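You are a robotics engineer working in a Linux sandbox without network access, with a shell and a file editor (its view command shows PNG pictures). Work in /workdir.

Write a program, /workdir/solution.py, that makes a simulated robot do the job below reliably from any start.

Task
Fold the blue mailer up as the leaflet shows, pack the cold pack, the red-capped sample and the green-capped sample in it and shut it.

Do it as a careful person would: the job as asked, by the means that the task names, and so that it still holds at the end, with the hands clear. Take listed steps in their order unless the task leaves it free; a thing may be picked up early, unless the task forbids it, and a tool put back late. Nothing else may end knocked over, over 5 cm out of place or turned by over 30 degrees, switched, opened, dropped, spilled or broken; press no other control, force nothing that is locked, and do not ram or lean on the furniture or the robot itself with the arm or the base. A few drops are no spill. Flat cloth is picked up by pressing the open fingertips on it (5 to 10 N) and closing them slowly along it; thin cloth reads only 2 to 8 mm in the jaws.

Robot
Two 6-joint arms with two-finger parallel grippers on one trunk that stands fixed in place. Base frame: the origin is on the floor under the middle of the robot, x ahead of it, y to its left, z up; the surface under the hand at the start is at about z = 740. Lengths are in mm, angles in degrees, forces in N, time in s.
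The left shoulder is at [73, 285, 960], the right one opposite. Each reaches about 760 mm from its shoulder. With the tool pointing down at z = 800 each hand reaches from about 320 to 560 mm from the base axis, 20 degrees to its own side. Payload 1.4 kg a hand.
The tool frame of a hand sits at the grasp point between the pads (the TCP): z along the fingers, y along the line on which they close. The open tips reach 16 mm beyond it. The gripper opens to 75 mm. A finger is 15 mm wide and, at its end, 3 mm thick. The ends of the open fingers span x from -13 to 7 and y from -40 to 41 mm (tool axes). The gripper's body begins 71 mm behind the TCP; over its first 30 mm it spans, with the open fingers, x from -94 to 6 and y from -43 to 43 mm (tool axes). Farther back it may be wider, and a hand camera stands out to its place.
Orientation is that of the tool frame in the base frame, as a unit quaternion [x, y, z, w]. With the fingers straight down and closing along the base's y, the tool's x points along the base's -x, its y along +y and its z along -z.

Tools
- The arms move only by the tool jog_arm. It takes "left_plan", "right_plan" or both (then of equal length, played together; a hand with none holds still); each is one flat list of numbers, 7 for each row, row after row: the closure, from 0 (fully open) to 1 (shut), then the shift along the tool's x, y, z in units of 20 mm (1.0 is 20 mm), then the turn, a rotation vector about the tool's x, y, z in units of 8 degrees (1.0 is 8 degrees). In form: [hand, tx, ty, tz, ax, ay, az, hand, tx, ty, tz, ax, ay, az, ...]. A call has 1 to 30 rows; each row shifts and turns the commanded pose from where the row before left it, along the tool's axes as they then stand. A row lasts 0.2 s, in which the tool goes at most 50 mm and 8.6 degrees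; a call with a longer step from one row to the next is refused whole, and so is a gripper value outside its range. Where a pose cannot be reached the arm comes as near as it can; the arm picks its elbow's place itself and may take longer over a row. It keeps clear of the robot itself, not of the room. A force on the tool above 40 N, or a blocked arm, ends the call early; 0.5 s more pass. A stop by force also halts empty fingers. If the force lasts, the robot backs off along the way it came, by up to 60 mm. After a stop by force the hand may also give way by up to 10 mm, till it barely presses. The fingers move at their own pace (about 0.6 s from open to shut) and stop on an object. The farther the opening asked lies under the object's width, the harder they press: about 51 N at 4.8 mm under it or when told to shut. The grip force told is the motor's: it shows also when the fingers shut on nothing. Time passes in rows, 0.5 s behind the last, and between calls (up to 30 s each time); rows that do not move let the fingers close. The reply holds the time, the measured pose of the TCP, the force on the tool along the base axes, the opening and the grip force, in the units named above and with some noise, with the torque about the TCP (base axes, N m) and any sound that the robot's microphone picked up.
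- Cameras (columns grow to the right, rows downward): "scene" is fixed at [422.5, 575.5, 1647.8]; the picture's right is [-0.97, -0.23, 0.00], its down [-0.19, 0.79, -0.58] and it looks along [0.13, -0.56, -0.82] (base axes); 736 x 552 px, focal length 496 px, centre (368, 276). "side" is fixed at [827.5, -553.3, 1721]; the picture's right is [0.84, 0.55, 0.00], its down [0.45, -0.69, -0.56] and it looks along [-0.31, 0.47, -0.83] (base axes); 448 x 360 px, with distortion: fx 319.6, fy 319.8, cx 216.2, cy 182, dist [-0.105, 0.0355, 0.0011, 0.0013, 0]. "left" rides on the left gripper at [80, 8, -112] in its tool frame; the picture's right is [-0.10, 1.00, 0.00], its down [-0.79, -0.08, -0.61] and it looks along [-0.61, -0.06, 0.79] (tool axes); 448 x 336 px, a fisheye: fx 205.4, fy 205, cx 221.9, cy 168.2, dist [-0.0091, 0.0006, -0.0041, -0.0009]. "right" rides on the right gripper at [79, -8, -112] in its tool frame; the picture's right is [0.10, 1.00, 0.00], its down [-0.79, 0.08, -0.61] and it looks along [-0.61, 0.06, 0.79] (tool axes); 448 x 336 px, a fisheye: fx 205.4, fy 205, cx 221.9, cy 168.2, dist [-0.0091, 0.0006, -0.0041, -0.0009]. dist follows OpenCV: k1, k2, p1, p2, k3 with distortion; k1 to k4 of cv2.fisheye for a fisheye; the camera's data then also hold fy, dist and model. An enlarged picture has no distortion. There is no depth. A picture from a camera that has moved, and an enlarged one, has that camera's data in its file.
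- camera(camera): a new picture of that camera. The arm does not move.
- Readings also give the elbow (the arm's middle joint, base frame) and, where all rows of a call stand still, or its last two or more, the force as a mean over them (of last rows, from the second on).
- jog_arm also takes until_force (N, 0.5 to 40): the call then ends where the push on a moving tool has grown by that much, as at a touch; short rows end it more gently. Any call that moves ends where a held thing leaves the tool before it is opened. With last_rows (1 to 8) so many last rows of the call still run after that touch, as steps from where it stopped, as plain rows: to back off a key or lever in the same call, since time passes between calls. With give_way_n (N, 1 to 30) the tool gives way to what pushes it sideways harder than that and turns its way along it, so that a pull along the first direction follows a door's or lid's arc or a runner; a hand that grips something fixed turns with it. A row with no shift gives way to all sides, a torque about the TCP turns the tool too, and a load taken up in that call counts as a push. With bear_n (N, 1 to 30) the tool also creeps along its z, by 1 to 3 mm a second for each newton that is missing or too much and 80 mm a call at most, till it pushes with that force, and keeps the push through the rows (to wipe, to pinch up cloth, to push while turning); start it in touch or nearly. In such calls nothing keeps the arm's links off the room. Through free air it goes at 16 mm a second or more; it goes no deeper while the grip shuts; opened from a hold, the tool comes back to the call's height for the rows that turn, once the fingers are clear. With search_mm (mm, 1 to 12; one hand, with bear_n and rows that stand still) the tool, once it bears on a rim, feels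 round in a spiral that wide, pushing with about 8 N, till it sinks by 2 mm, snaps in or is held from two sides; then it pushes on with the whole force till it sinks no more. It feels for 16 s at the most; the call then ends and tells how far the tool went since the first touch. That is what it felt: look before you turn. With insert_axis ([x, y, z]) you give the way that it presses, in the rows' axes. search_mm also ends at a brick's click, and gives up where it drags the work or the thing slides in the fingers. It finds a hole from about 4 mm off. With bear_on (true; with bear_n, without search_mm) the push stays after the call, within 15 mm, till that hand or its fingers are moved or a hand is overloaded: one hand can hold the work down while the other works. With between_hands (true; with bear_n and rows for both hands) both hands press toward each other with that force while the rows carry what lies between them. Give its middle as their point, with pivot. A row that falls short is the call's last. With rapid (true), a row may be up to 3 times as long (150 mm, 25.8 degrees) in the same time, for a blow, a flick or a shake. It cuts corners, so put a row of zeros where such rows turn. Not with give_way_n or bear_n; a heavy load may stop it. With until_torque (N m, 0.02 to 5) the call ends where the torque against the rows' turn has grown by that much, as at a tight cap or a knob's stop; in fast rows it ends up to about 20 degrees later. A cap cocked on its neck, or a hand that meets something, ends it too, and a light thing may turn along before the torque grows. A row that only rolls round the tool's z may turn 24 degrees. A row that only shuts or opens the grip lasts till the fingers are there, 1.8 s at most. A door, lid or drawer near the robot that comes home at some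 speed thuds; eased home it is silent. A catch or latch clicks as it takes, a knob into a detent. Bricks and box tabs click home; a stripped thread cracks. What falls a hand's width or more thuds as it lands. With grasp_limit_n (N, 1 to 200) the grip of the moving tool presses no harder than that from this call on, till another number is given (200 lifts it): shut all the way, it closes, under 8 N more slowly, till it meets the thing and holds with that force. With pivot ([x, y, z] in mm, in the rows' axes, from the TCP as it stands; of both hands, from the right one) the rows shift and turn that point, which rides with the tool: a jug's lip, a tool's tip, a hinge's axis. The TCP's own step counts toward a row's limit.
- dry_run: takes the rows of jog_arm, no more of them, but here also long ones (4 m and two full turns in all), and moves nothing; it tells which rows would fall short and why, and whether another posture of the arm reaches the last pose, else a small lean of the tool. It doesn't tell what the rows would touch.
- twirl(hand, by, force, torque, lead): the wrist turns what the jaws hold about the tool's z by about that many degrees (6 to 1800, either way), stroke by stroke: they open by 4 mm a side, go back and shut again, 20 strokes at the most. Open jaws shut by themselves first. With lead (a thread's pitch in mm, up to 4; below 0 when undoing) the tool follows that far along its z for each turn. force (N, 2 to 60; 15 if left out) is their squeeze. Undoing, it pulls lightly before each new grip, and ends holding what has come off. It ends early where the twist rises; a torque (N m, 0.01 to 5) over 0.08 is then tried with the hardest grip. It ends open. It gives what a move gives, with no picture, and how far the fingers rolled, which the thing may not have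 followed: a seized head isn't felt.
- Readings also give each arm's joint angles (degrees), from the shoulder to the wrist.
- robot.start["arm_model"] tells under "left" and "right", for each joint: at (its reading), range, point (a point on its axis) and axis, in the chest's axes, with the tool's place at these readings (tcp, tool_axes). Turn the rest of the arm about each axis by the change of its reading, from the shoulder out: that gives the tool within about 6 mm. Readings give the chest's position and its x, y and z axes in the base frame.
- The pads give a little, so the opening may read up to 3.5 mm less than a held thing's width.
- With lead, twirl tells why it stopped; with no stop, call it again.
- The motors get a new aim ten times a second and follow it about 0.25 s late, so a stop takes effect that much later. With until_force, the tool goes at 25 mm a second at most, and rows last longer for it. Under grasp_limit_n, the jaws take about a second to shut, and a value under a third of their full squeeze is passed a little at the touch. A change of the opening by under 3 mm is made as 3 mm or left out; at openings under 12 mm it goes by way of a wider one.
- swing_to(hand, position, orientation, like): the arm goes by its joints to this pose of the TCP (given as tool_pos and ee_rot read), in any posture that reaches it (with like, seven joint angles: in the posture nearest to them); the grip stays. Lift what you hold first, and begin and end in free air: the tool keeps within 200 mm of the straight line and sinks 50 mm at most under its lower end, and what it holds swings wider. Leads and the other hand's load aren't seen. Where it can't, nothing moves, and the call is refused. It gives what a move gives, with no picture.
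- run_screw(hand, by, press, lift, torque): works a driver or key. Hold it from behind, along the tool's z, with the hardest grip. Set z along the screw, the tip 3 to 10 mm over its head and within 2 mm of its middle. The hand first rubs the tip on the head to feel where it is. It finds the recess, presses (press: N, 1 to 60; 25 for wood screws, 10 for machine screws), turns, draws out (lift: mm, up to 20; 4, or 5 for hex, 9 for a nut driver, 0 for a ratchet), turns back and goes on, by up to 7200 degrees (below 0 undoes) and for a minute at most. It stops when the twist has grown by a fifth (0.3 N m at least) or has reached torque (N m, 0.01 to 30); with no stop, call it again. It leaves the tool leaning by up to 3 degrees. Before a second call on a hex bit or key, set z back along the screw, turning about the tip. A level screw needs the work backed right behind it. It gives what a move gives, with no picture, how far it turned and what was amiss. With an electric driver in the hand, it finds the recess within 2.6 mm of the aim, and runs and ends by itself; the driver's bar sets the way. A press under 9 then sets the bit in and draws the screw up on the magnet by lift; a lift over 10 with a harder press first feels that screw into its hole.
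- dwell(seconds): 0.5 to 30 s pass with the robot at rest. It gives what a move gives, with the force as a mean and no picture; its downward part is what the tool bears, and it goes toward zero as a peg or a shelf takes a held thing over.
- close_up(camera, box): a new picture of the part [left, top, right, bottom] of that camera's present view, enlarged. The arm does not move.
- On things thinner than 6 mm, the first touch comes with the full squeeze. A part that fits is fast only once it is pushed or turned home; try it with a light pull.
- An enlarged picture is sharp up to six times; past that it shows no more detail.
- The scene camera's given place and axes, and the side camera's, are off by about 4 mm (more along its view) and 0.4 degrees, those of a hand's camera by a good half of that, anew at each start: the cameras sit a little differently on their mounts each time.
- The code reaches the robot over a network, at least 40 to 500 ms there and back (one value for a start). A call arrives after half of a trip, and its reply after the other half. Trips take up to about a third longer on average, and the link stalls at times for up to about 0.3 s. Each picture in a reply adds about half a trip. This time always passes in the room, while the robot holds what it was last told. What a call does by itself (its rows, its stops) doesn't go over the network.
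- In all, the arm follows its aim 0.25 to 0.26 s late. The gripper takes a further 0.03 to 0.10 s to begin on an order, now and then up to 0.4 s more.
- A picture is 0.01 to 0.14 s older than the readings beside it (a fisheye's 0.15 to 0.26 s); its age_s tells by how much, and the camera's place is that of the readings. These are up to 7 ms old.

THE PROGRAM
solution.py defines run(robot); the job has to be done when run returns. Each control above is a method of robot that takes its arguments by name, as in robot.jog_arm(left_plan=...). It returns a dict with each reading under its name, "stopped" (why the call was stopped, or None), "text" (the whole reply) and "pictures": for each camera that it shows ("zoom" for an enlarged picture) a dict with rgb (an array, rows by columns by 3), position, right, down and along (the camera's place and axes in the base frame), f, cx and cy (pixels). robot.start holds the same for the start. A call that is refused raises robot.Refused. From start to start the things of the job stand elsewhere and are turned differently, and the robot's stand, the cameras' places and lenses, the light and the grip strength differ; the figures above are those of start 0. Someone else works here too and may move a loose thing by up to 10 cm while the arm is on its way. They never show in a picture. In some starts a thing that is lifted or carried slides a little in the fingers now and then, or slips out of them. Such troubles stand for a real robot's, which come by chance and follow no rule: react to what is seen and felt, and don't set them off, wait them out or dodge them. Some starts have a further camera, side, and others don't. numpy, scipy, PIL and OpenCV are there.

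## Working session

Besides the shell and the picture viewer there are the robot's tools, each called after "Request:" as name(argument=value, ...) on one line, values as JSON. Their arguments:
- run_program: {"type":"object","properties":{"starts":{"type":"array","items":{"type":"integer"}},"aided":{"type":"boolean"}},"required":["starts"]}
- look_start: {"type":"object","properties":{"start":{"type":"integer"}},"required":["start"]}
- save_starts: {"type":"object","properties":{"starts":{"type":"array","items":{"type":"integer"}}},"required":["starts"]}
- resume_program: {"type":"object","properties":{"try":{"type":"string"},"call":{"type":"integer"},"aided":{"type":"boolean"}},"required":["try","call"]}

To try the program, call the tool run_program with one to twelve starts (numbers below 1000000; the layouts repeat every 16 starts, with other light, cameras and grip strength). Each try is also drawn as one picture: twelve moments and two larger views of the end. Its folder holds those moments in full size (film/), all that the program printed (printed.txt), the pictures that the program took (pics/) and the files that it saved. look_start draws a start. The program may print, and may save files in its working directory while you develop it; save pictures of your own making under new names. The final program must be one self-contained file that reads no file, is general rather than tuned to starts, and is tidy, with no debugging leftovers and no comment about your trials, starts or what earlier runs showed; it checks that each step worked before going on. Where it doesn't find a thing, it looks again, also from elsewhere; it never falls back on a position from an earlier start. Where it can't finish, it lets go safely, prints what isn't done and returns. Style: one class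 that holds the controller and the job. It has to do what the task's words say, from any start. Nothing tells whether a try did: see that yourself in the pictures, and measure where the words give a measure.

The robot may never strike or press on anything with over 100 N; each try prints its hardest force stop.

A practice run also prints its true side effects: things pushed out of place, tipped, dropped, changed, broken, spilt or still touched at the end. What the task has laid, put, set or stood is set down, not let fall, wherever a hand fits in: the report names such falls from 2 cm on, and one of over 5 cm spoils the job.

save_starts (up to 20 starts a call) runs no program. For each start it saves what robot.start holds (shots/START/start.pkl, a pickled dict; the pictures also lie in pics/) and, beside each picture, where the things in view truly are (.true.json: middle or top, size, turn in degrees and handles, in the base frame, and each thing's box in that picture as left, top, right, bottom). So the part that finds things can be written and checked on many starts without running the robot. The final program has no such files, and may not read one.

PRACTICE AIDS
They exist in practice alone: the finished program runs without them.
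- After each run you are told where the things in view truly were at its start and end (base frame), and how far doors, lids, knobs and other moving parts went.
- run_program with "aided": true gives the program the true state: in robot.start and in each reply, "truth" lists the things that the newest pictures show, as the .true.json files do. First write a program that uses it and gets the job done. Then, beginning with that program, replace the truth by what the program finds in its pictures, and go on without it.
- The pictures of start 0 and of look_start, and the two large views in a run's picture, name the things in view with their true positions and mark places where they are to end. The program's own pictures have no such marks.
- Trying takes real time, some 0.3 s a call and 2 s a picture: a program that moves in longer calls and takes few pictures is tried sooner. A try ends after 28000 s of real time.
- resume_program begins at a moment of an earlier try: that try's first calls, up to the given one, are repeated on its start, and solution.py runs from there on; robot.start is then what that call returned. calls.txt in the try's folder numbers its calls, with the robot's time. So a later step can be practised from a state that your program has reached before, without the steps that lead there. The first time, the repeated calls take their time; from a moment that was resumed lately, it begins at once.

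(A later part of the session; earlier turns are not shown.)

```bash
cd /workdir && sed -n 520,1020p mailer.py
```

```text
    def easiest(self, hand, make, choices):
        """The first choice whose aims are well within reach, or else the one that leaves the most room."""
        return max(choices, key=lambda choice: min(12, self.room(hand, *make(choice))))

    def balls(self, hand, aims, arm=True):
        """The gripper, and the arm, at each of some aims as balls: their middles and radii."""
        local = [hand_balls(hand, 3 * round(aim.gap / 3)) for aim in aims]
        middles, radii = np.array([aim.tip + ball[:, :3] @ aim.axes.T for aim, ball in zip(aims, local)]), local[0][:, 3]
        if arm:
            joints = forward(hand, self.solve(hand, aims)[0])[2]
            places = [place[:, None] for place, _ in joints[1:5]] + [(joints[4][0] + 78 * joints[4][1])[:, None]]
            share = np.linspace(0, 1, 9)[:, None]
            middles = np.concatenate([middles, *(a + (b - a) * share for a, b in zip(places, places[1:]))], 1)
            radii = np.r_[radii, [40] * 27, [35] * 9]
        return middles, radii

    def clearance(self, hand, aims):
        """How far a hand at each of some aims keeps from the box and the table, and a third as far from the other arm."""
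        turns, shifts = folded(self.folds)
        card = self.centre + (apply(turns[FACE_PANEL], FACE_POINT) + shifts[FACE_PANEL]) @ self.axes.T
        middles, radii = self.balls(hand, aims)
        (others,), other_radii = self.balls(OTHER[hand], [self.goal[OTHER[hand]]])
        gaps = [cKDTree(card).query(middles)[0] - 3 - radii, middles[..., 2] - TABLE - radii]
        for group in (other_radii < 20, other_radii >= 20):
            apart, nearest = cKDTree(others[group]).query(middles)
            gaps.append((apart - other_radii[group][nearest] - radii) / 3)
        return np.min(gaps, (0, 2))

    def leg(self, hand, a, b):
        """Aims from a to b with the joints turning evenly, and the fingertips on a straight line where that is in reach."""
        p, q = self.solve(hand, (a, b))[0]
        shares = np.linspace(0, 1, 2 + int(max(abs(q - p).max() / 6, norm(b.tip - a.tip) / 25)))[1:-1]
        curved = [Aim(*self.model(hand, p + (q - p) * t, np.zeros(6)), a.gap + (b.gap - a.gap) * t) for t in shares] + [b]
        straight = [aim._replace(tip=a.tip + (b.tip - a.tip) * t) for t, aim in zip(shares, curved)] + [b]
        return straight if self.room(hand, *straight) >= min(2, self.room(hand, a, b)) else curved

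    def travel(self, hand, aim, speed=250, margin=18):
        """Go through free air to an aim, by the first of several routes that keeps clear of everything."""
        if norm(self.pose(hand)[0] - self.goal[hand].tip) > 5 + norm(self.goal[hand].wrench[:3]):
            self.settle(hand, self.goal[hand].gap)
        if self.goal[hand].wrench[2] < -3:
            self.lift_off(hand)
        start, best = self.shifted(hand), (-np.inf, None)
        ends, room = np.minimum(self.clearance(hand, (start, aim)) - 3, margin), min(2, self.room(hand, start, aim))
        for height, out in ((0, 0), (70, 0), (110, 0), (150, 0), (150, 170), (190, 0), (110, 260), (190, 260), (240, 170), (300, 0)):
            over = []
            for end in (start, aim):
                aside = max(0, out - (end.tip - self.centre)[1] * SIDE[hand]) * SIDE[hand] if out else 0
                over.append(self.eased(hand, end._replace(tip=end.tip + (0, aside, max(0, TABLE + height - end.tip[2])))))
            for stops in ([start, *over, aim], [start, over[1], aim], [start, over[0], aim])[:3 if height else 1]:
                route = [step for a, b in zip(stops, stops[1:]) if norm(b.tip - a.tip) > 1 or b is aim
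                         for step in self.leg(hand, a, b)]
                tips = np.array([step.tip for step in route])
                needed = np.minimum(*(least + norm(tips - end.tip, axis=1) / 6 for least, end in zip(ends, (start, aim))))
                spare = min((self.clearance(hand, route) - np.minimum(needed, margin)).min(), 6 * (self.room(hand, *route) - room))
                best = max(best, (spare, route), key=lambda pair: pair[0])
                if spare >= 0:
                    return self.go(hand, speed, *route)
        if best[0] < -12:
            raise RuntimeError(f"the {hand} hand finds no free way to {aim.tip.round()}")
        self.go(hand, speed / 2, *best[1])

    def park(self, hand, posture=PARKED):
        """Put a hand out of the way, where its camera overlooks the box."""
        tip = self.centre + vec(*posture[:3]) * (1, SIDE[hand], 1)
        if norm(tip - self.goal[hand].tip) > 15:
            self.travel(hand, self.eased(hand, Aim(tip, side_tool(SIDE[hand], *posture[3:]), self.goal[hand].gap)))


    # Seeing the mailer

    def camera_pose(self, hand, tip, axes, errors=None):
        e, (place, frame) = self.errors[hand] if errors is None else errors, self.mount[hand]
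        return tip + apply(axes, place + e[12:15]), axes @ turn(e[15:18]) @ frame

    def view(self, hand):
        """A picture from a hand's camera, with its true pose, its blue parts, and the parts that the arms leave free."""
        picture = self.robot.camera(camera=hand)["pictures"][hand]
        eye, frame = self.camera_pose(hand, *self.pose(hand))
        colour = cv2.GaussianBlur(picture["rgb"].astype(np.float32), (0, 0), .6)
        free = np.zeros(colour.shape[:2], np.float32)
        cv2.circle(free, (round(picture["cx"]), round(picture["cy"])), round(picture["f"] * 1.04), 1, -1)
        for arm in HANDS:
            (middles,), radii = self.balls(arm, [Aim(*self.pose(arm), self.opening(arm))], arm != hand)
            seen = (middles - eye) @ frame
            sizes = picture["f"] * (radii + (4 if arm == hand else 7)) / norm(seen, axis=1)
            for pixel, size in zip(project(picture, seen)[seen[:, 2] > 15], sizes[seen[:, 2] > 15]):
                cv2.circle(free, tuple(pixel.round().astype(int).tolist()), round(size), 0, -1)
        blueness = np.log((colour[..., 2] + 5) / (colour[..., 0] + 5))
        return dict(lens=picture, eye=eye, frame=frame, colour=colour, red=colour[..., 0].copy(), free=free,
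                    blue=np.clip((blueness - .12) / .25, 0, 1), slack=1 + norm(self.goal[hand].wrench[:3]) / 4)

    def showing(self, view, folds, slant=0):
        """The rim points that a view should show: which, where on the card, at what pixels, facing which way in the
        picture, and whether as a pale cut edge before other card rather than as the outline against the table."""
        turns, shifts = folded(folds)
        eye, frame = (view["eye"] - self.centre) @ self.axes, self.axes.T @ view["frame"]
        R = turns[RIM_PANEL]
        point, out, normal = apply(R, RIM_POINT) + shifts[RIM_PANEL], apply(R, RIM_OUT), R[..., 2]
        distance, ray = norm(point - eye, axis=1), unit(point - eye)
        across = unit(np.cross(np.cross(out, normal), ray))
        across *= np.sign(dot(across, out))[:, None]
        lift, step = 1.5 * np.sign(dot(normal, across)), across * (4 * distance / view["lens"]["f"])[:, None]
        corner = point + normal * lift[:, None]
        own, inside, outside = (first_hit(eye, p, turns, shifts) for p in (point - 2 * out, corner - 3 * across - step, corner + step))
        line = np.isfinite(outside)
        shown = (own > 1 - 2.5 / distance) & np.isfinite(inside)
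        shown &= np.where(line, RIM_CUT & (dot(out, ray) < -.3), abs(dot(normal, ray)) >= slant)
        lift[line] = 0
        pixel, along, beyond = (project(view["lens"], (point + normal * lift[:, None] + way - eye) @ frame)
                                for way in (0, np.cross(out, normal), across))
        facing = unit((along - pixel)[:, ::-1] * (1, -1))
        facing *= np.sign(dot(facing, beyond - pixel))[:, None]
        shown &= sample(view["free"], pixel[None])[0] > .9
        return RIM_PANEL[shown], (RIM_POINT + UP * lift[:, None])[shown], pixel[shown], facing[shown], line[shown]

    @staticmethod
    def strengths(view, pixel, facing, line, width):
        """How strongly the picture shows each expected rim at offsets across it, and these offsets."""
        offsets = np.arange(-width - 4, width + 4.1, .5)
        if not len(pixel):
            return np.zeros((0, len(offsets) - 16)), offsets[8:-8]
        strip = pixel[:, None] + offsets[:, None] * facing[:, None]
        red, blue, free = (sample(view[name], strip) for name in ("red", "blue", "free"))

        def moved(values, pixels):
            return values[:, 8 + int(2 * pixels):len(offsets) - 8 + int(2 * pixels)]

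        step = (moved(red, .5) - moved(red, -.5)) / (moved(red, 3) + 10) * (1 - moved(blue, 3))
        step *= moved(red, 3) > 1.5 * moved(red, -4)
        ridge = (moved(red, 0) - np.maximum(moved(red, -3), moved(red, 3))) / (moved(red, 0) + 10) * moved(blue, 4) * .6
        return np.where(line[:, None], ridge, step) * moved(blue, -4) * moved(free, 0), offsets[8:-8]

    def support(self, views, folds, width=1.5, slant=0):
        """How many rim points the views bear out, and how many they should show; crowded points count for less."""
        found = expected = 0
        for view in views:
            _, _, pixel, facing, line = self.showing(view, folds, slant)
            strength = self.strengths(view, pixel, facing, line, width)[0].max(1)
            weight = 1 / np.exp(-(norm(pixel[:, None] - pixel, axis=2) / 3) ** 2).sum(1)
            found, expected = found + weight @ np.clip(strength / .12, 0, 1), expected + weight.sum()
        return found, expected

    def fit(self, views, widths, spread, roam=15):
        """Fit the box's place, the folds named in spread, and each camera's small errors to the rims in the views."""
        names, count = list(spread), 3 + len(spread)
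        scale = np.r_[roam, roam, roam / 3, [spread[name] for name in names],
                      *(view["slack"] * vec(1, 1, 1, .25, .25, .25) for view in views)]
        x, start = np.zeros(len(scale)), (self.centre, self.yaw, dict(self.folds), [(v["eye"], v["frame"]) for v in views])

        def assume(values):
            self.centre, self.yaw = start[0] + (*values[:2], 0), start[1] + values[2]
            self.folds = {**start[2], **{name: start[2][name] + values[3 + i] for i, name in enumerate(names)}}
            for view, (eye, frame), error in zip(views, start[3], values[count:].reshape(-1, 6)):
                view["eye"], view["frame"] = eye + error[:3], turn(error[3:]) @ frame

        def misses(values):
            assume(values)
            turns, shifts = folded(self.folds)
            parts = []
            for view, (panel, point, target, facing) in zip(views, matches):
                place = self.centre + (apply(turns[panel], point) + shifts[panel]) @ self.axes.T
                parts.append(dot(target - project(view["lens"], (place - view["eye"]) @ view["frame"]), facing))
            return np.concatenate(parts)

        for width in widths:
            matches = []
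            for view in views:
                panel, point, pixel, facing, line = self.showing(view, self.folds)
                strength, offsets = self.strengths(view, pixel, facing, line, width)
                peak = offsets[np.argmax(strength * (1 - .4 * abs(offsets) / width), 1)]
                weight = np.maximum(strength, 1e-6) ** 2 * (abs(offsets - peak[:, None]) < 1.6)
                target, good = pixel + facing * (weight @ offsets / weight.sum(1))[:, None], strength.max(1) > .07
                matches.append((panel[good], point[good], target[good], facing[good]))
            miss = misses(x)
            slopes = np.array([(miss - misses(x + nudge)) / .02 for nudge in np.eye(len(x)) * .02]).T
            for _ in range(3):
                miss = misses(x)
                weighted = slopes.T / (1 + (miss / (.3 + width / 4)) ** 2) ** 2 / (1 + width / 4)
                x = x + np.linalg.solve(weighted @ slopes + np.diag(scale ** -2.), weighted @ miss - x / scale ** 2)
            assume(x)

    def search(self, views, reach, turning):
        """Put the box where, within a reach and a turn of where it was, the most of it falls on blue in the views."""
        turns, shifts = folded(self.folds)
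        card = (apply(turns[FACE_PANEL], FACE_POINT) + shifts[FACE_PANEL])[::9]
        for reach, turning in ((reach, turning), (reach / 7, turning / 3)):
            steps = np.linspace(-reach, reach, 21)
            centres, best = self.centre + np.array([(x, y, 0) for x in steps for y in steps]), (-np.inf,)
            for yaw in self.yaw + np.linspace(-turning, turning, 9):
                places = centres[:, None] + card @ about(Z, yaw).T
                score = sum(sample((view["blue"] - .6) * view["free"], project(view["lens"], (places - view["eye"]) @ view["frame"]))
                            for view in views).sum(1)
                best = max(best, (score.max(), tuple(centres[score.argmax()]), yaw))
            self.centre, self.yaw = vec(*best[1]), best[2]

    def track(self, views, ranges):
        """Fit the box to views, trying each fold in ranges over its range; tells what share of the rims then agree."""
        def agreement(name, angle):
            found, expected = self.support(views, {**self.folds, name: angle}, 2)
            return found - .45 * expected - .04 * abs(angle - ranges[name][1])

        self.fit(views, (12, 6, 3), {})
        for widths in ((5, 3), (3, 2)):
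            for name, (least, _, most) in ranges.items():
                self.folds[name] = max([self.folds[name], *range(round(least), round(most) + 1, 3)], key=partial(agreement, name))
            self.fit(views, widths, {name: 6 if name in ranges else 2 for name, angle in self.folds.items() if angle or name in ranges})
        found, expected = self.support(views, self.folds, slant=.15)
        return found / (expected + 6)

    def sees(self, ranges):
        """Find the box's place and folds anew with both hands' cameras, searching round about if it is not where it was."""
        views, known, fits = [self.view(hand) for hand in HANDS], (self.centre, self.yaw, self.folds), []
        for reach in (0, 30, 70, 140):
            self.centre, self.yaw, self.folds = *known[:2], dict(known[2])
            if reach:
                self.search(views, reach, reach / 4)
            share = self.track([dict(view) for view in views], ranges)
            fits.append((share - .04 * bool(reach), (self.centre, self.yaw, self.folds)))
            if share > .72:
                break
        share, (self.centre, self.yaw, self.folds) = max(fits + [(.4, known)], key=itemgetter(0))
        return share > .4

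    def look(self, ranges=None, free=None):
        """See the box, if need be in a second look, for which a free hand goes elsewhere."""
        if not self.sees(ranges or {}):
            if free:
                self.park(free, LOOKOUT)
            if not self.sees(ranges or {}):
                raise RuntimeError("the mailer does not look as it should")

    def inspect(self, hand, ranges):
        """Take a hand away and look at the folds that it worked on, each given as least, expected and most."""
        self.folds.update({name: expected for name, (_, expected, _) in ranges.items()})
        self.park(hand)
        self.look(ranges, hand)

    def approach(self, hands, make):
        """Take hands to aims that depend on the box's place, and follow the box if it has been moved meanwhile."""
        for _ in range(4):
            centre = self.centre
            for hand in hands:
                self.travel(hand, make(hand))
            if not self.sees({}):
                self.inspect(hands[0], {})
            elif norm(self.centre - centre) < 8:
                return
        raise RuntimeError("the mailer does not stay in its place")

    def take(self, hands, make, gap, grip=30):
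        """Pinch card at aims that depend on the box's place, coming along the fingers; after a miss, look and try again."""
        def opened(hand, back=0):
            tip, axes, _, _ = make(hand)
            return Aim(tip - axes[:, 2] * back, axes, gap)

        for _ in range(3):
            self.approach(hands, lambda hand: self.eased(hand, opened(hand, 45)))
            self.move(70, {hand: [opened(hand)] for hand in hands})
            if self.pinch({hand: make(hand) for hand in hands}, grip):
                return
            for hand in hands:
                self.let_go(hand, gap)
        raise RuntimeError("the fingers miss the card")

    def calibrate(self):
        """Find the flat blank, and learn each arm's errors and friction from views of it in many postures."""
        self.search([self.view(hand) for hand in HANDS], 220, 24)
        for hand in sorted(HANDS, key=lambda hand: -abs(self.goal[hand].tip[1])):
            self.park(hand)
        views, lags = {hand: [] for hand in HANDS}, {hand: [] for hand in HANDS}
        for hand in HANDS:
            side = SIDE[hand]
            for x, y, z, rise, roll, pitch in POSTURES:
                def posture(more):
                    return [self.at((x + more, y * side, z), side_tool(side, rise, roll, pitch + more / 2), 75)]

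                aim, = posture(self.easiest(hand, posture, range(0, 80, 16)))
                if self.room(hand, aim) < 5:
                    continue
                self.travel(hand, aim)
                lags[hand].append((self.slip[hand], inverse(hand, *self.command[hand])[0] - self.angles(hand)))
                view = {**self.view(hand), "slack": 20}
                self.fit([view], (30, 30, 22, 14, 8, 4, 3, 3)[3 * (len(views[hand]) > 3):], {}, roam=.01)
                found, expected = self.support([view], self.folds)
                if found > max(40, .55 * expected):
                    views[hand].append((self.angles(hand), self.slip[hand], (view["eye"] - self.centre) @ self.axes,
                                        self.axes.T @ view["frame"]))
                    if len(views[hand]) in (1, 4):
                        self.learn_errors(views)
            self.park(hand)
            if len(views[hand]) < 7 or self.learn_errors(views) > 2.5:
                self.errors = {hand: USUAL_ERRORS.copy() for hand in HANDS}
                return
            slips, lag = map(np.array, zip(*lags[hand]))
            for joint, usual in enumerate(USUAL_FRICTION):
                terms = np.r_[np.c_[slips[:, joint], np.ones(len(slips))], np.eye(2)]
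                self.friction[hand][joint], self.droop[hand][joint] = np.linalg.lstsq(terms, np.r_[lag[:, joint], usual, 0], rcond=None)[0]
        self.calibrated = True

    def learn_errors(self, views):
        """Fit both arms' errors and the blank's place to the cameras' poses as seen from the blank."""
        data = {hand: tuple(map(np.array, zip(*found))) for hand, found in views.items() if found}

        def misses(x):
            axes, parts = about(Z, x[2]), [(x[3:].reshape(2, -1) - USUAL_ERRORS) / ERROR_SPREAD]
            for hand, errors in zip(HANDS, x[3:].reshape(2, -1)):
                if hand in data:
                    q, slip, eyes, frames = data[hand]
                    eye, frame = self.camera_pose(hand, *self.model(hand, q, slip, errors), errors)
                    swing = turn_of(axes @ frames @ frame.transpose(0, 2, 1))
                    shift = eyes @ axes.T + (*x[:2], TABLE) - eye + np.cross(np.radians(swing), frame[..., 2] * 150)
                    parts += [shift / .6, swing / .15]
            return np.concatenate([part.ravel() for part in parts])

        x = least_squares(misses, np.r_[self.centre[:2], self.yaw, *self.errors.values()], loss="soft_l1", f_scale=2,
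                          x_scale=np.r_[5, 5, 1, ERROR_SPREAD, ERROR_SPREAD], ftol=1e-5, max_nfev=40).x
        self.centre, self.yaw, self.errors = vec(*x[:2], TABLE), x[2], dict(zip(HANDS, x[3:].reshape(2, -1)))
        for hand in HANDS:
            self.goal[hand] = Aim(*self.model(hand, self.wanted[hand], np.zeros(6)), self.goal[hand].gap)
        return np.sqrt(np.mean(misses(x)[2 * len(USUAL_ERRORS):] ** 2))


    # Folding the tray

    @staticmethod
    def until(done, act, failure, tries=3):
        """Act until a check passes, a few times at the most."""
        for _ in range(tries):
            if not done():
                act()
        if not done():
            raise RuntimeError(failure)

    def pressing(self, hand, x, y, force, rise=70, roll=0):
        """Aims that bring shut fingertips down on flat card: above it, touching, and pressing; y is toward the hand."""
        def aims(pitch):
            R = side_tool(SIDE[hand], rise, roll, pitch)
            place = vec(x, y * SIDE[hand], 3 + extent(R, UP))
            return self.at(place + 14 * UP, R), self.at(place, R), self.at(place, R, force=-force * UP)

        return aims(self.easiest(hand, aims, range(0, 48, 8)))

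    def hold(self, hand, *spot):
        """Hold the box down with one hand, leaving the other one free."""
        if norm(self.goal[hand].tip - self.pressing(hand, *spot)[1].tip) > 6:
            self.park(OTHER[hand])
            self.approach([hand], lambda _: self.pressing(hand, *spot)[0])
            self.go(hand, 30, *self.pressing(hand, *spot))

    def drag(self, place, make):
        """Draw the box over the table to a place, with both hands pressing on it at aims that depend on where it is."""
        starts, paths = {hand: make(hand) for hand in HANDS}, {}
        self.centre, self.yaw = place, 0.0
        for hand, start in starts.items():
            end = make(hand)
            pull = start.wrench + np.r_[4 * unit(end.tip - start.tip), 0, 0, 0]
            paths[hand] = start._replace(wrench=pull), end._replace(wrench=pull), end
        self.move(40, paths)
        self.park(HANDS[0])
        self.inspect(HANDS[1], {})

    def slide(self):
        """Draw the flat blank to where both hands reach all of it, as far as the things beside it leave room."""
        self.look(free=HANDS[0])
        blank, (x, y) = RIM_POINT[RIM_CUT], self.centre[:2]
        things = np.concatenate([centre + footprint(name) @ about(Z, yaw).T for name, (centre, yaw) in self.things.items()])

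        def cost(place):
            ways = [place * t + self.centre * (1 - t) + blank @ about(Z, self.yaw * (1 - t)).T for t in (1, .5)]
            squeeze = max(0, 14 - cKDTree(things).query(np.concatenate(ways))[0].min())
            return abs(abs(place[:2]) - WORK_PLACE) @ (3, 1) + 20 * squeeze + .3 * abs(place[1] - y)

        place = min((vec(x + dx, y + dy, TABLE) for dx in range(-46, 67, 7) for dy in range(-60, 61, 10)), key=cost)

        def draw():
            self.approach(HANDS, lambda hand: self.pressing(hand, 0, 135, 8)[0])
            self.move(30, {hand: self.pressing(hand, 0, 135, 8)[1:] for hand in HANDS})
            self.drag(place, lambda hand: self.pressing(hand, 0, 135, 8)[2])

        self.until(lambda: norm(self.centre - place) < 14 and abs(self.yaw) < 3.5, draw, "the blank does not slide")
        self.near, self.far = HANDS[::1 if self.centre[1] > 0 else -1]

    def hook(self, hand, hinge, way, length, stiffness, rest, angles, tilts=(30, 8), leans=range(0, 40, 8), grab=2):
        """Aims for one open finger at a flap's free edge: by distance and height from its crease, and by fold angle."""
        hinge, way = vec(*hinge, 0), vec(*way, 0)
        camera = -AHEAD if way[1] else LEFT * SIDE[hand]

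        def spot(out, up, push=0, lift=0, gap=55, tilt=tilts[1]):
            R = turn(np.cross(UP, camera) * lean) @ tool(-UP * cos(tilt) - way * sin(tilt), camera)
            return self.at(hinge + way * out + UP * (up + 5.75 * abs(R[2, 0]) + .3), R, gap, UP * lift - way * push,
                           finger=np.sign(R[:, 1] @ way))

        def under(angle, load=1, gap=None, out=0):
            c, s, tilt = cos(angle), sin(angle), np.interp(angle, (35, 82), tilts)
            push, slant = load * np.interp(angle, (0, 40, 80), (grab, grab * .75, 0)), max(angle, 90 - tilt)
            lift, depth = load * crease(stiffness, angle, rest) / (length - np.interp(angle, (80, 95), (0, 13))), min(16, length * s)
            return spot(length * c + 1.5 * s - depth * cos(slant) + out, length * s + 1.5 - 1.5 * c - depth * sin(slant),
                        push * c + lift * s, lift * c - push * s, np.interp(angle, (60, 90), (55, 32)) if gap is None else gap, tilt)

        for lean in leans:
            if self.room(hand, spot(length + 10, 90), *map(under, angles)) > 12:
                break
        return spot, under

    def pry(self, hand, hinge, length, stiffness, now, top, first=45):
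        """Stand up a flap at the hand's side: bend it off the table by friction on its edge, then get under it."""
        way = LEFT * SIDE[hand]
        spot, under = self.hook(hand, hinge, way[:2], length, stiffness, 0, (10, 45, 90, top))
        self.travel(hand, spot(length + 10, 14))
        if now < 14:
            self.go(hand, 30, spot(length + 6, 0), spot(length + 6, 0, 0, -3))
            self.braced(hand, 20, spot(length, 0, 4, -3), spot(length, 0, 8, -3))
            radius = length + (self.pose(hand)[0] - self.goal[hand].tip) @ self.axes @ way

            def arc(angle, push=7):
                return spot(radius * cos(angle), radius * sin(angle), push * cos(.65 * angle), -push * sin(.65 * angle))

            self.braced(hand, 35, *map(arc, range(0, first + 1, 5)))
            self.braced(hand, 60, arc(first, 0), spot(length + 8, length * .7), spot(length + 10, 10, tilt=30))
        self.braced(hand, 30, spot(length + 8, 0, tilt=30), spot(length + 8, 0, 0, -2, tilt=30), spot(length - 7, 0, 2, -2, tilt=30))
        self.braced(hand, 35, *map(under, range(12, 83, 7)))
        return under

    def overfold(self, hand, under, way, start, top):
        """Push a flap far past upright and hold it there, so that it springs back to upright."""
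        self.braced(hand, 40, *map(under, [*np.arange(start, top, 6), top]))
        self.press_to(hand, under(top), UP * cos(top) - way * sin(top))
        self.wait(6)
        self.braced(hand, 60, *(under(angle, max(0, (angle - 88) / (top - 88)), 32) for angle in np.linspace(top, 72, 10)))

    def start_front(self):
        """Bend the front wall off the table by the near ear."""
        hand, side = self.near, SIDE[self.near]
        ear = "front ear", side

        def on_ear(pitch, angle, gap=0, load=1):
            Q, shift = lie(ear, {"front": angle, ear: 82})
            normal, place, along = Q[:, 2] * -side, shift + Q @ vec(-98, 143 * side, 0), vec(sin(pitch - angle), 0, -cos(pitch - angle))
            along -= normal * (along @ normal)
            R, arm = tool(along, np.cross(normal, along)), (place - (-61.5, 0, 1.5)) * (1, 0, 1)
            return self.at(place + R[:, 2] * 6, R, gap, load * np.cross(LEFT, arm) / (arm @ arm) * (15 + angle))

        self.hold(self.far, -40, 45, 18)
        self.pry(hand, (-82, 95 * side), 57.4, .93, self.folds[ear], 82)
        holding = partial(on_ear, self.easiest(hand, lambda pitch: (on_ear(pitch, 0), on_ear(pitch, 45)), range(24, 2, -2)))
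        self.go(hand, 40, holding(0, 30, 0))
        if self.pinch({hand: holding(0, 0, 0)}, 20):
            self.go(hand, 30, *map(holding, range(0, 46, 3)))
            self.wait(3)
            self.go(hand, 40, holding(35), holding(25, 0, 0))
        self.let_go(hand, 30)
        self.inspect(hand, {"front": (0, 23, 42), ear: (0, 47, 75)})

    def flatten_ear(self):
        """Press the near front ear back, since a bent ear would jam the wall."""
        hand, ear = self.near, ("front ear", SIDE[self.near])

        def on_ear(angle, clear=0):
            Q, shift = lie(ear, {"front": self.folds["front"], ear: angle})
            return self.at(shift + Q @ vec(-95, 140 * SIDE[hand], 1.5 + clear) + 1.5 * UP, DOWN, 0, Q[:, 2] * (0 if clear else -.6))

        start = self.folds[ear]
        self.travel(hand, on_ear(start, 14))
        self.go(hand, 50, *map(on_ear, np.linspace(start, -4, 6)))
        self.wait(8)
        self.go(hand, 60, on_ear(25, 14))
        self.inspect(hand, {"front": (0, 17, 35), ear: (-6, 11, 45)})

    def push_front(self, hand, top):
        """Push the front wall from outside: far over, to crease it, or just upright, where its crease then holds it."""
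        now, creased = self.folds["front"], top < 100
        _, under = self.hook(hand, (-61.5, -24 * SIDE[hand]), (-1, 0), 73, 3 if creased else 8.5, 76 if creased else now,
                             (now, 90, top), (4, 2), (30,), 0 if creased else 2.5)
        self.travel(hand, under(now - 8 * creased, 0, out=12))
        if creased:
            self.go(hand, 40, *map(under, (70, 80, top, 80, 70)))
        else:
            self.overfold(hand, under, -AHEAD, now, top)
        ears = {("front ear", side): (-15, -3, 15) for side in (1, -1) if not creased}
        self.inspect(hand, {"front": (12, 84, 100), **ears})

    def raise_front(self):
        def push():
            self.hold(self.far, 20, 84, 15, 58, 10)
            self.push_front(self.near, 147)

        self.until(lambda: self.folds["front"] > 12, self.start_front, "the front wall does not come off the table", 4)
        self.until(lambda: self.folds["front ear", SIDE[self.near]] < 18, self.flatten_ear, "the front ear stays bent")
        self.until(lambda: self.folds["front"] > 74, push, "the front wall does not stay up")

    def fold_front_ear(self, hand):
        ear, side = ("front ear", SIDE[hand]), SIDE[hand]
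        R = side_tool(side, 90, roll=40, pitch=8)

        def on_ear(angle, clear=0):
            Q, shift = lie(ear, {"front": self.folds["front"], ear: angle})
            push = 0 if clear else np.interp(angle, (0, 90, 170), (.12, .8, 1.35))
            return self.at(shift + Q @ vec(-99.5, 139 * side, -1.5 - clear - extent(R, Q[:, 2])), R, 0, Q[:, 2] * push)
```

```bash
cd /workdir && sed -n 1020,1280p mailer.py
```

```text
        def push():
            self.hold(OTHER[hand], 10, 70, 15, 62, 5)
            self.travel(hand, on_ear(self.folds[ear], 16))
            self.go(hand, 50, *map(on_ear, np.linspace(self.folds[ear], 160, 20)))
            self.press_to(hand, on_ear(160), self.axes.T @ unit(on_ear(160).wrench[:3]))
            self.wait(6)
            self.go(hand, 60, *(on_ear(angle, 2) for angle in np.linspace(160, 70, 10)))
            self.inspect(hand, {"front": (58, 70, 94), ear: (0, 90, 112)})

        self.until(lambda: self.folds[ear] > 80, push, "a front ear does not stay folded")

    def fold_back_ear(self, hand):
        ear, side = ("back ear", SIDE[hand]), SIDE[hand]

        def flip():
            self.hold(OTHER[hand], 78, 58, 15, 77)
            self.overfold(hand, self.pry(hand, (84, 95 * side), 57.4, .93, self.folds[ear], 155), LEFT * side, 82, 155)
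            self.inspect(hand, {ear: (0, 91, 112)})

        self.until(lambda: self.folds[ear] > 76, flip, "a back ear does not stay folded", 4)

    def raise_side(self, hand):
        """Take a side strip by its end and crease the outer wall, so that the strip stands off the table."""
        side = SIDE[hand]
        outer, top, inner = (("outer", side), ("top", side), ("inner", side))

        def lift():
            self.hold(OTHER[hand], 0, 10, 16, 82)
            end = self.pry(hand, (0, 175 * side), 75, 2.5, self.folds[top] + self.folds[inner], 82, 55)(82, 1, 0)
            pitch = np.degrees(np.arcsin(self.axes[:, 0] @ end.axes[:, 2]))

            def on_end(angle, rise, load=1):
                Q, shift = lie(inner, {outer: angle, top: (rise - angle) / 2, inner: (rise - angle) / 2})
                return self.at(shift + Q @ vec(0, 235 * side, 0), side_tool(side, rise, pitch=pitch), 0,
                               vec(0, -side * sin(angle), cos(angle)) * load * crease(5, angle) / 73)

            if self.pinch({hand: end}):
                self.go(hand, 50, *(on_end(angle, np.interp(angle, (0, 45, 85), (82, 68, 78))) for angle in range(15, 86, 5)))
                self.wait(2)
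                self.go(hand, 60, on_end(65, 66, .5), on_end(46, 58, 0))
            self.let_go(hand, 30)
            self.inspect(hand, {outer: (0, 41, 60), inner: (-10, 13, 50)})

        self.until(lambda: self.folds[outer] > 25, lift, "a side wall does not come off the table", 4)

    def fold_ears(self):
        self.fold_front_ear(self.near)
        self.fold_front_ear(self.far)
        self.fold_back_ear(self.far)
        self.fold_back_ear(self.near)

    def raise_sides(self):
        def nudge():
            self.hold(self.near, 20, 58, 12, 73)
            self.push_front(self.far, 90)

        self.raise_side(self.far)
        self.until(lambda: self.folds["front"] > 80, nudge, "the front wall leans outward")
        self.raise_side(self.near)

    def take_back_ear(self, hand, up, deep, pitches):
        """Pinch a back ear at a height up the back wall and a depth from it."""
        def aims(pitch):
            Q, shift = lie("back", self.folds)
            R, place = side_tool(SIDE[hand], 90, pitch=pitch), shift + Q @ vec(61.5 + up, 95 * SIDE[hand], deep)
            return self.at(place, R), self.at(place - R[:, 2] * 45, R)

        self.take([hand], lambda _: aims(self.easiest(hand, aims, pitches))[0], 44, 200)

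    def bearing(self, hand, angle, by=0, load=1):
        """The aim of a hand on a back ear, turned on with the wall, that holds the wall at an angle and the floor down."""
        hinge, Q, weight = self.centre + self.axes @ vec(61.5, 60 * SIDE[hand], 1.5), turn(-self.axes[:, 1] * by), -5 * UP
        tip = hinge + Q @ (self.goal[hand].tip - hinge)
        torque = np.cross(hinge - tip, weight) - self.axes[:, 1] * crease(8, angle)
        return Aim(tip, Q @ self.goal[hand].axes, 0, load * np.r_[weight, torque])

    def raise_back(self):
        """Raise the back wall by its ears, hand over hand; the near hand goes on holding it."""
        def turn_to(angle):
            now = self.folds["back"]
            self.go(self.near, 40, *(self.bearing(self.near, a, a - now) for a in np.linspace(now, angle, 9)))
            self.folds["back"] = angle
            self.look({"back": (angle - 24, angle, angle + 9), "lid": (-15, -3, 9)}, self.far)

        def pass_to(hand, *grip):
            angle, other = self.folds["back"], OTHER[hand]
            self.take_back_ear(hand, *grip)
            self.move(40, {hand: [self.bearing(hand, angle)], other: [self.bearing(other, angle, load=0)]})
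            self.let_go(other, 44)

        self.park(self.far)
        self.take_back_ear(self.near, 40, 32, (4, 8, 12))
        turn_to(50)
        pass_to(self.far, 38, 36, (16, 22, 28, 34))
        pass_to(self.near, 52, 28, (10, 14))
        self.park(self.far)
        self.until(lambda: 86 < self.folds["back"] < 91, lambda: turn_to(88), "the back wall does not stand upright", 5)

    def roll(self, hand):
        """Roll a side strip over the ears with one finger while the other backs it, and press its tabs into the slots."""
        side = SIDE[hand]
        outer, top, inner = (("outer", side), ("top", side), ("inner", side))
        start, bent, upright = self.folds[outer], self.folds[top] + self.folds[inner], side_tool(side, 90, pitch=35)

        def on_inner(angle, curl, radius, clear=0):
            Q, shift = lie(inner, {outer: angle, top: curl / 2, inner: curl / 2})
            place = shift + Q @ vec(10, (178 + radius) * side, -2.5 - clear)
            tilt = np.interp(angle + curl, (60, 110, 180, 225, 270), (50, 48, 28, 15, 0))
            gap = np.clip((100.3 - side * place[1]) / cos(tilt) + max(0, 90 - curl) / 2, 0, 68) if angle >= 90 else 30
            force = Q[:, 2] * ((crease(5, angle, start - 8) + 40) / (radius + 73) if curl <= 30 else 170 / (radius + 6.7 * cos(curl / 2)))
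            force[1] = -side * max(-side * force[1], 2) if curl > 70 else force[1]
            return self.at(place, about(X, -side * tilt) @ upright, gap, force * (clear == 0), finger=-side)

        def astride(height, gap, press=0):
            return self.at((10, (100.3 - max(gap, 11) / 2) * side, height), upright, gap, -press * UP,
                           np.cross(upright @ (6, 0, -80), -press * UP))

        def latch():
            """Bring the tabs over the slots, and press with a gap that just lets the inner wall slide."""
            for gap in (26, 14):
                self.go(hand, 30, astride(10, gap), grip=200)
            for snug, press in ((9.6, 26), (9.1, 31), (10.1, 31)):
                for gap, force in ((14, 8), (snug, 8), (snug, press), (14, press), (snug - 1, press), (14, press)):
                    if "click" not in self.sounds:
                        self.go(hand, 30, astride(14, gap, force))
                        self.wait(2.5 if force == press else .5)
            self.go(hand, 30, astride(14, 14, 26), astride(14, 14, 31))
            self.wait(2)
            self.go(hand, 30, astride(14, 14))

        self.travel(hand, on_inner(start, bent, 40, 14))
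        self.braced(hand, 50, *(on_inner(a, np.interp(a, (start, 90), (bent, 30)), 40) for a in np.linspace(start, 90, 8)))
        self.braced(hand, 30, *between(on_inner, (90, 30, 40), (90, 90, 48), (90, 136, 52), (90, 150, 62)))
        self.go(hand, 30, astride(10, 40))
        self.sounds = ""
        self.folds.update({outer: 90, top: 90, inner: 90})
        self.until(lambda: "click" in self.sounds, latch, "an inner wall does not click into its slots", 4)

    def roll_sides(self):
        self.roll(self.far)
        self.go(self.far, 30, self.shifted(self.far, gap=0), grip=25)
        self.let_go(self.near, 44)
        self.inspect(self.near, {"back": (78, 87, 93)})
        self.roll(self.near)
        for hand in HANDS:
            self.let_go(hand, 30, 110)
        self.park(self.far)
        self.inspect(self.near, {"back": (84, 89, 93), "front": (84, 89, 93)})

    # Packing

    @staticmethod
    def match(view, name, middle, reach, boxed=False):
        """How well a view shows a thing's shape, colour and lettering within a reach of a place, and the thing's middle
        and yaw there. The view is mapped at three heights, since the thing's outline holds at all of them."""
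        steps = np.arange(-reach - 60, reach + 61, 2.)
        grid = np.concatenate(np.stack(np.broadcast_arrays(steps, steps[:, None], vec(5, 11, 17)[:, None, None]), -1)) + middle
        pixels = project(view["lens"], (grid - view["eye"]) @ view["frame"])
        free, light = sample(view["free"], pixels), np.log(sample(view["colour"], pixels) + 5)
        bare = (free > .9) & (sample(view["blue"], pixels) < .1)
        if bare.sum() < 1500:
            return 0, middle, 0
        red, green, blue = (light - np.median(light[bare], 0)).transpose(2, 0, 1)
        card = np.float32((blue - red > .5) & (blue - green > .15) & (red < -.3))
        usable = free * (1 - cv2.morphologyEx(card, cv2.MORPH_OPEN, np.ones((4, 4) if name == PACK else (1, 1))))
        odd = np.min(np.split(np.clip(np.maximum(blue - red, abs(green - red) * 1.3) / .2, boxed, 1) * usable, 3), 0)
        ink = {PACK: blue - (red + green) / 2 - .2, RED: red - green - .08, GREEN: green - np.maximum(red, blue - .2) - .08}[name]
        ink = np.min(np.split(np.clip(ink / .2, 0, 1) * usable, 3)[2 if name == PACK else 1:], 0)
        top = np.split((red + green) / 2, 3)[2]
        dark = np.minimum(cv2.morphologyEx(top, cv2.MORPH_BLACKHAT, np.ones((7, 7) if name == PACK else (5, 5))), .6) * np.split(free, 3)[2]

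        def placed(yaw):
            shape, mark, label, letters = stencils(name, yaw)
            outline, colour, mean, square, words = (np.maximum(cv2.matchTemplate(image, weights, cv2.TM_CCORR), 0) for image, weights in (
                (odd, shape), (ink, mark), (dark, label), (dark ** 2, label), (dark, letters)))
            colour, legible = np.sqrt(np.minimum(colour / .55, 1)), words ** 2 / (square - mean ** 2 + .001)
            scores = np.sqrt(.6 * outline * colour + legible * (1 if name == PACK else colour))
            _, score, _, (column, row) = cv2.minMaxLoc(scores)
            return score, vec(middle[0] + steps[column + 30], middle[1] + steps[row + 30], middle[2]), yaw

        yaw = max(map(placed, range(0, 360, 6)), key=itemgetter(0))[2]
        return max(map(placed, range(yaw - 5, yaw + 6)), key=itemgetter(0))

    def find(self, name):
        """Look for a thing on the table: where it was last seen, else beside the mailer, from several places."""
        hand = CARRIER[name]
        spots = [self.centre + self.axes @ vec(x, y * SIDE[hand], 0) for x, y in ((20, 370), (-20, 230), (150, 330), (40, 480), (-60, 330))]
        for spot in ([self.things[name][0]] if name in self.things else []) + spots:
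            viewpoint = self.eased(hand, Aim(spot + (25, 0, 140), DOWN, 75))
            if self.room(hand, viewpoint) > 2:
                self.travel(hand, viewpoint)
                score, *place = self.match(self.view(hand), name, spot, 170)
                if score > SEEN:
                    self.things[name] = place
                    return
        raise RuntimeError(f"the {name} is not found")

    def survey(self):
        self.until(lambda: self.calibrated, self.calibrate, "the cameras do not agree on the flat mailer")
        for name in SIZES:
            self.find(name)

    def draw_in(self, name):
        """Press shut fingertips on a thing that lies beyond grasping, and draw it toward the middle of the arm's reach."""
        hand, (centre, yaw) = CARRIER[name], self.things[name]
        way = unit(vec(400, 340 * SIDE[hand], TABLE) - centre)
        top, pull = centre + UP * (SIZES[name][2] + 3), np.r_[2.5 * way - 6 * UP, 0, 0, 0]
        axes = self.eased(hand, Aim(top, DOWN)).axes
        self.travel(hand, Aim(top + 20 * UP, axes))
        self.go(hand, 40, Aim(top, axes), Aim(top, axes, 0, pull), Aim(top + 80 * way, axes, 0, pull))
        self.lift_off(hand, 30)
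        self.things[name] = centre + 80 * way, yaw

    def pick(self, name):
        """Take a thing by its long sides, after a last look from just above it. Where the trunk is in the way of the
        carrying posture, the thing is only turned on the spot."""
        hand, width = CARRIER[name], SIZES[name][1]

        def grasp(way, height, gap=0):
            Q = about(Z, way[0])
            return Aim(self.things[name][0] + Q @ GRIP + UP * height, Q @ about(Y, -way[1]) @ DOWN, gap)

        def best_way():
            ways = [(self.things[name][1] + more, pitch) for more in (0, 180) for pitch in (CARRY_PITCH, 0, -12, -24)]
            rooms = [self.room(hand, grasp(way, 0), grasp(way, 50)) for way in ways]
            return max(zip(ways, rooms), key=lambda pair: (pair[1] > 4 and pair[0][1] == CARRY_PITCH, pair[1]))[0]

        self.find(name)
        for lean, height in ((0, 50), (0, 80), (-12, 60), (0, 50)):
            heading, pitch = best_way()
            self.travel(hand, self.eased(hand, grasp((heading, min(pitch, lean)), height, 75)))
            known = self.things[name][0]
            score, *place = self.match(self.view(hand), name, known, 110)
            if score > SEEN:
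                self.things[name] = place
                if norm(place[0] - known) < 12:
                    break
        else:
            return
        way, gap = best_way(), min(75, width + 20)
        across = max((90, 270), key=lambda heading: self.room(hand, grasp((heading, way[1]), 0), grasp((heading, CARRY_PITCH), 0)))
        ways = [way] if way[1] == CARRY_PITCH else [way, (across, way[1]), (across, CARRY_PITCH)]
        if self.room(hand, *(grasp(way, height) for way in ways for height in (0, 36))) < 2:
            return self.draw_in(name)
        self.travel(hand, grasp(way, 30, gap), 100)
        self.go(hand, 40, grasp(way, 0, gap))
        self.go(hand, 40, grasp(way, 0), grip=20)
        self.wait(.6)
        if abs(self.opening(hand) - width) < 6 and way[1] == CARRY_PITCH:
            self.load = hand, grasp(way, 36), grasp(way, 0)
            return self.go(hand, 80, grasp(way, 36))
        if abs(self.opening(hand) - width) < 6:
            self.go(hand, 60, grasp(way, 3), *self.leg(hand, grasp(way, 3), grasp(ways[1], 3)), grasp(ways[1], 0))
        self.let_go(hand, gap)

    def put(self, name, y, tilt):
        """Carry the held thing low to the box, round the wing, over the wall and down to the floor, and let go of it there.
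        Between the other two the fingers go less deep and open less, so as not to push these under the wings."""
        hand, width, (lowest, play) = CARRIER[name], SIZES[name][1], (0, 5) if tilt else (5, 3.5)
```

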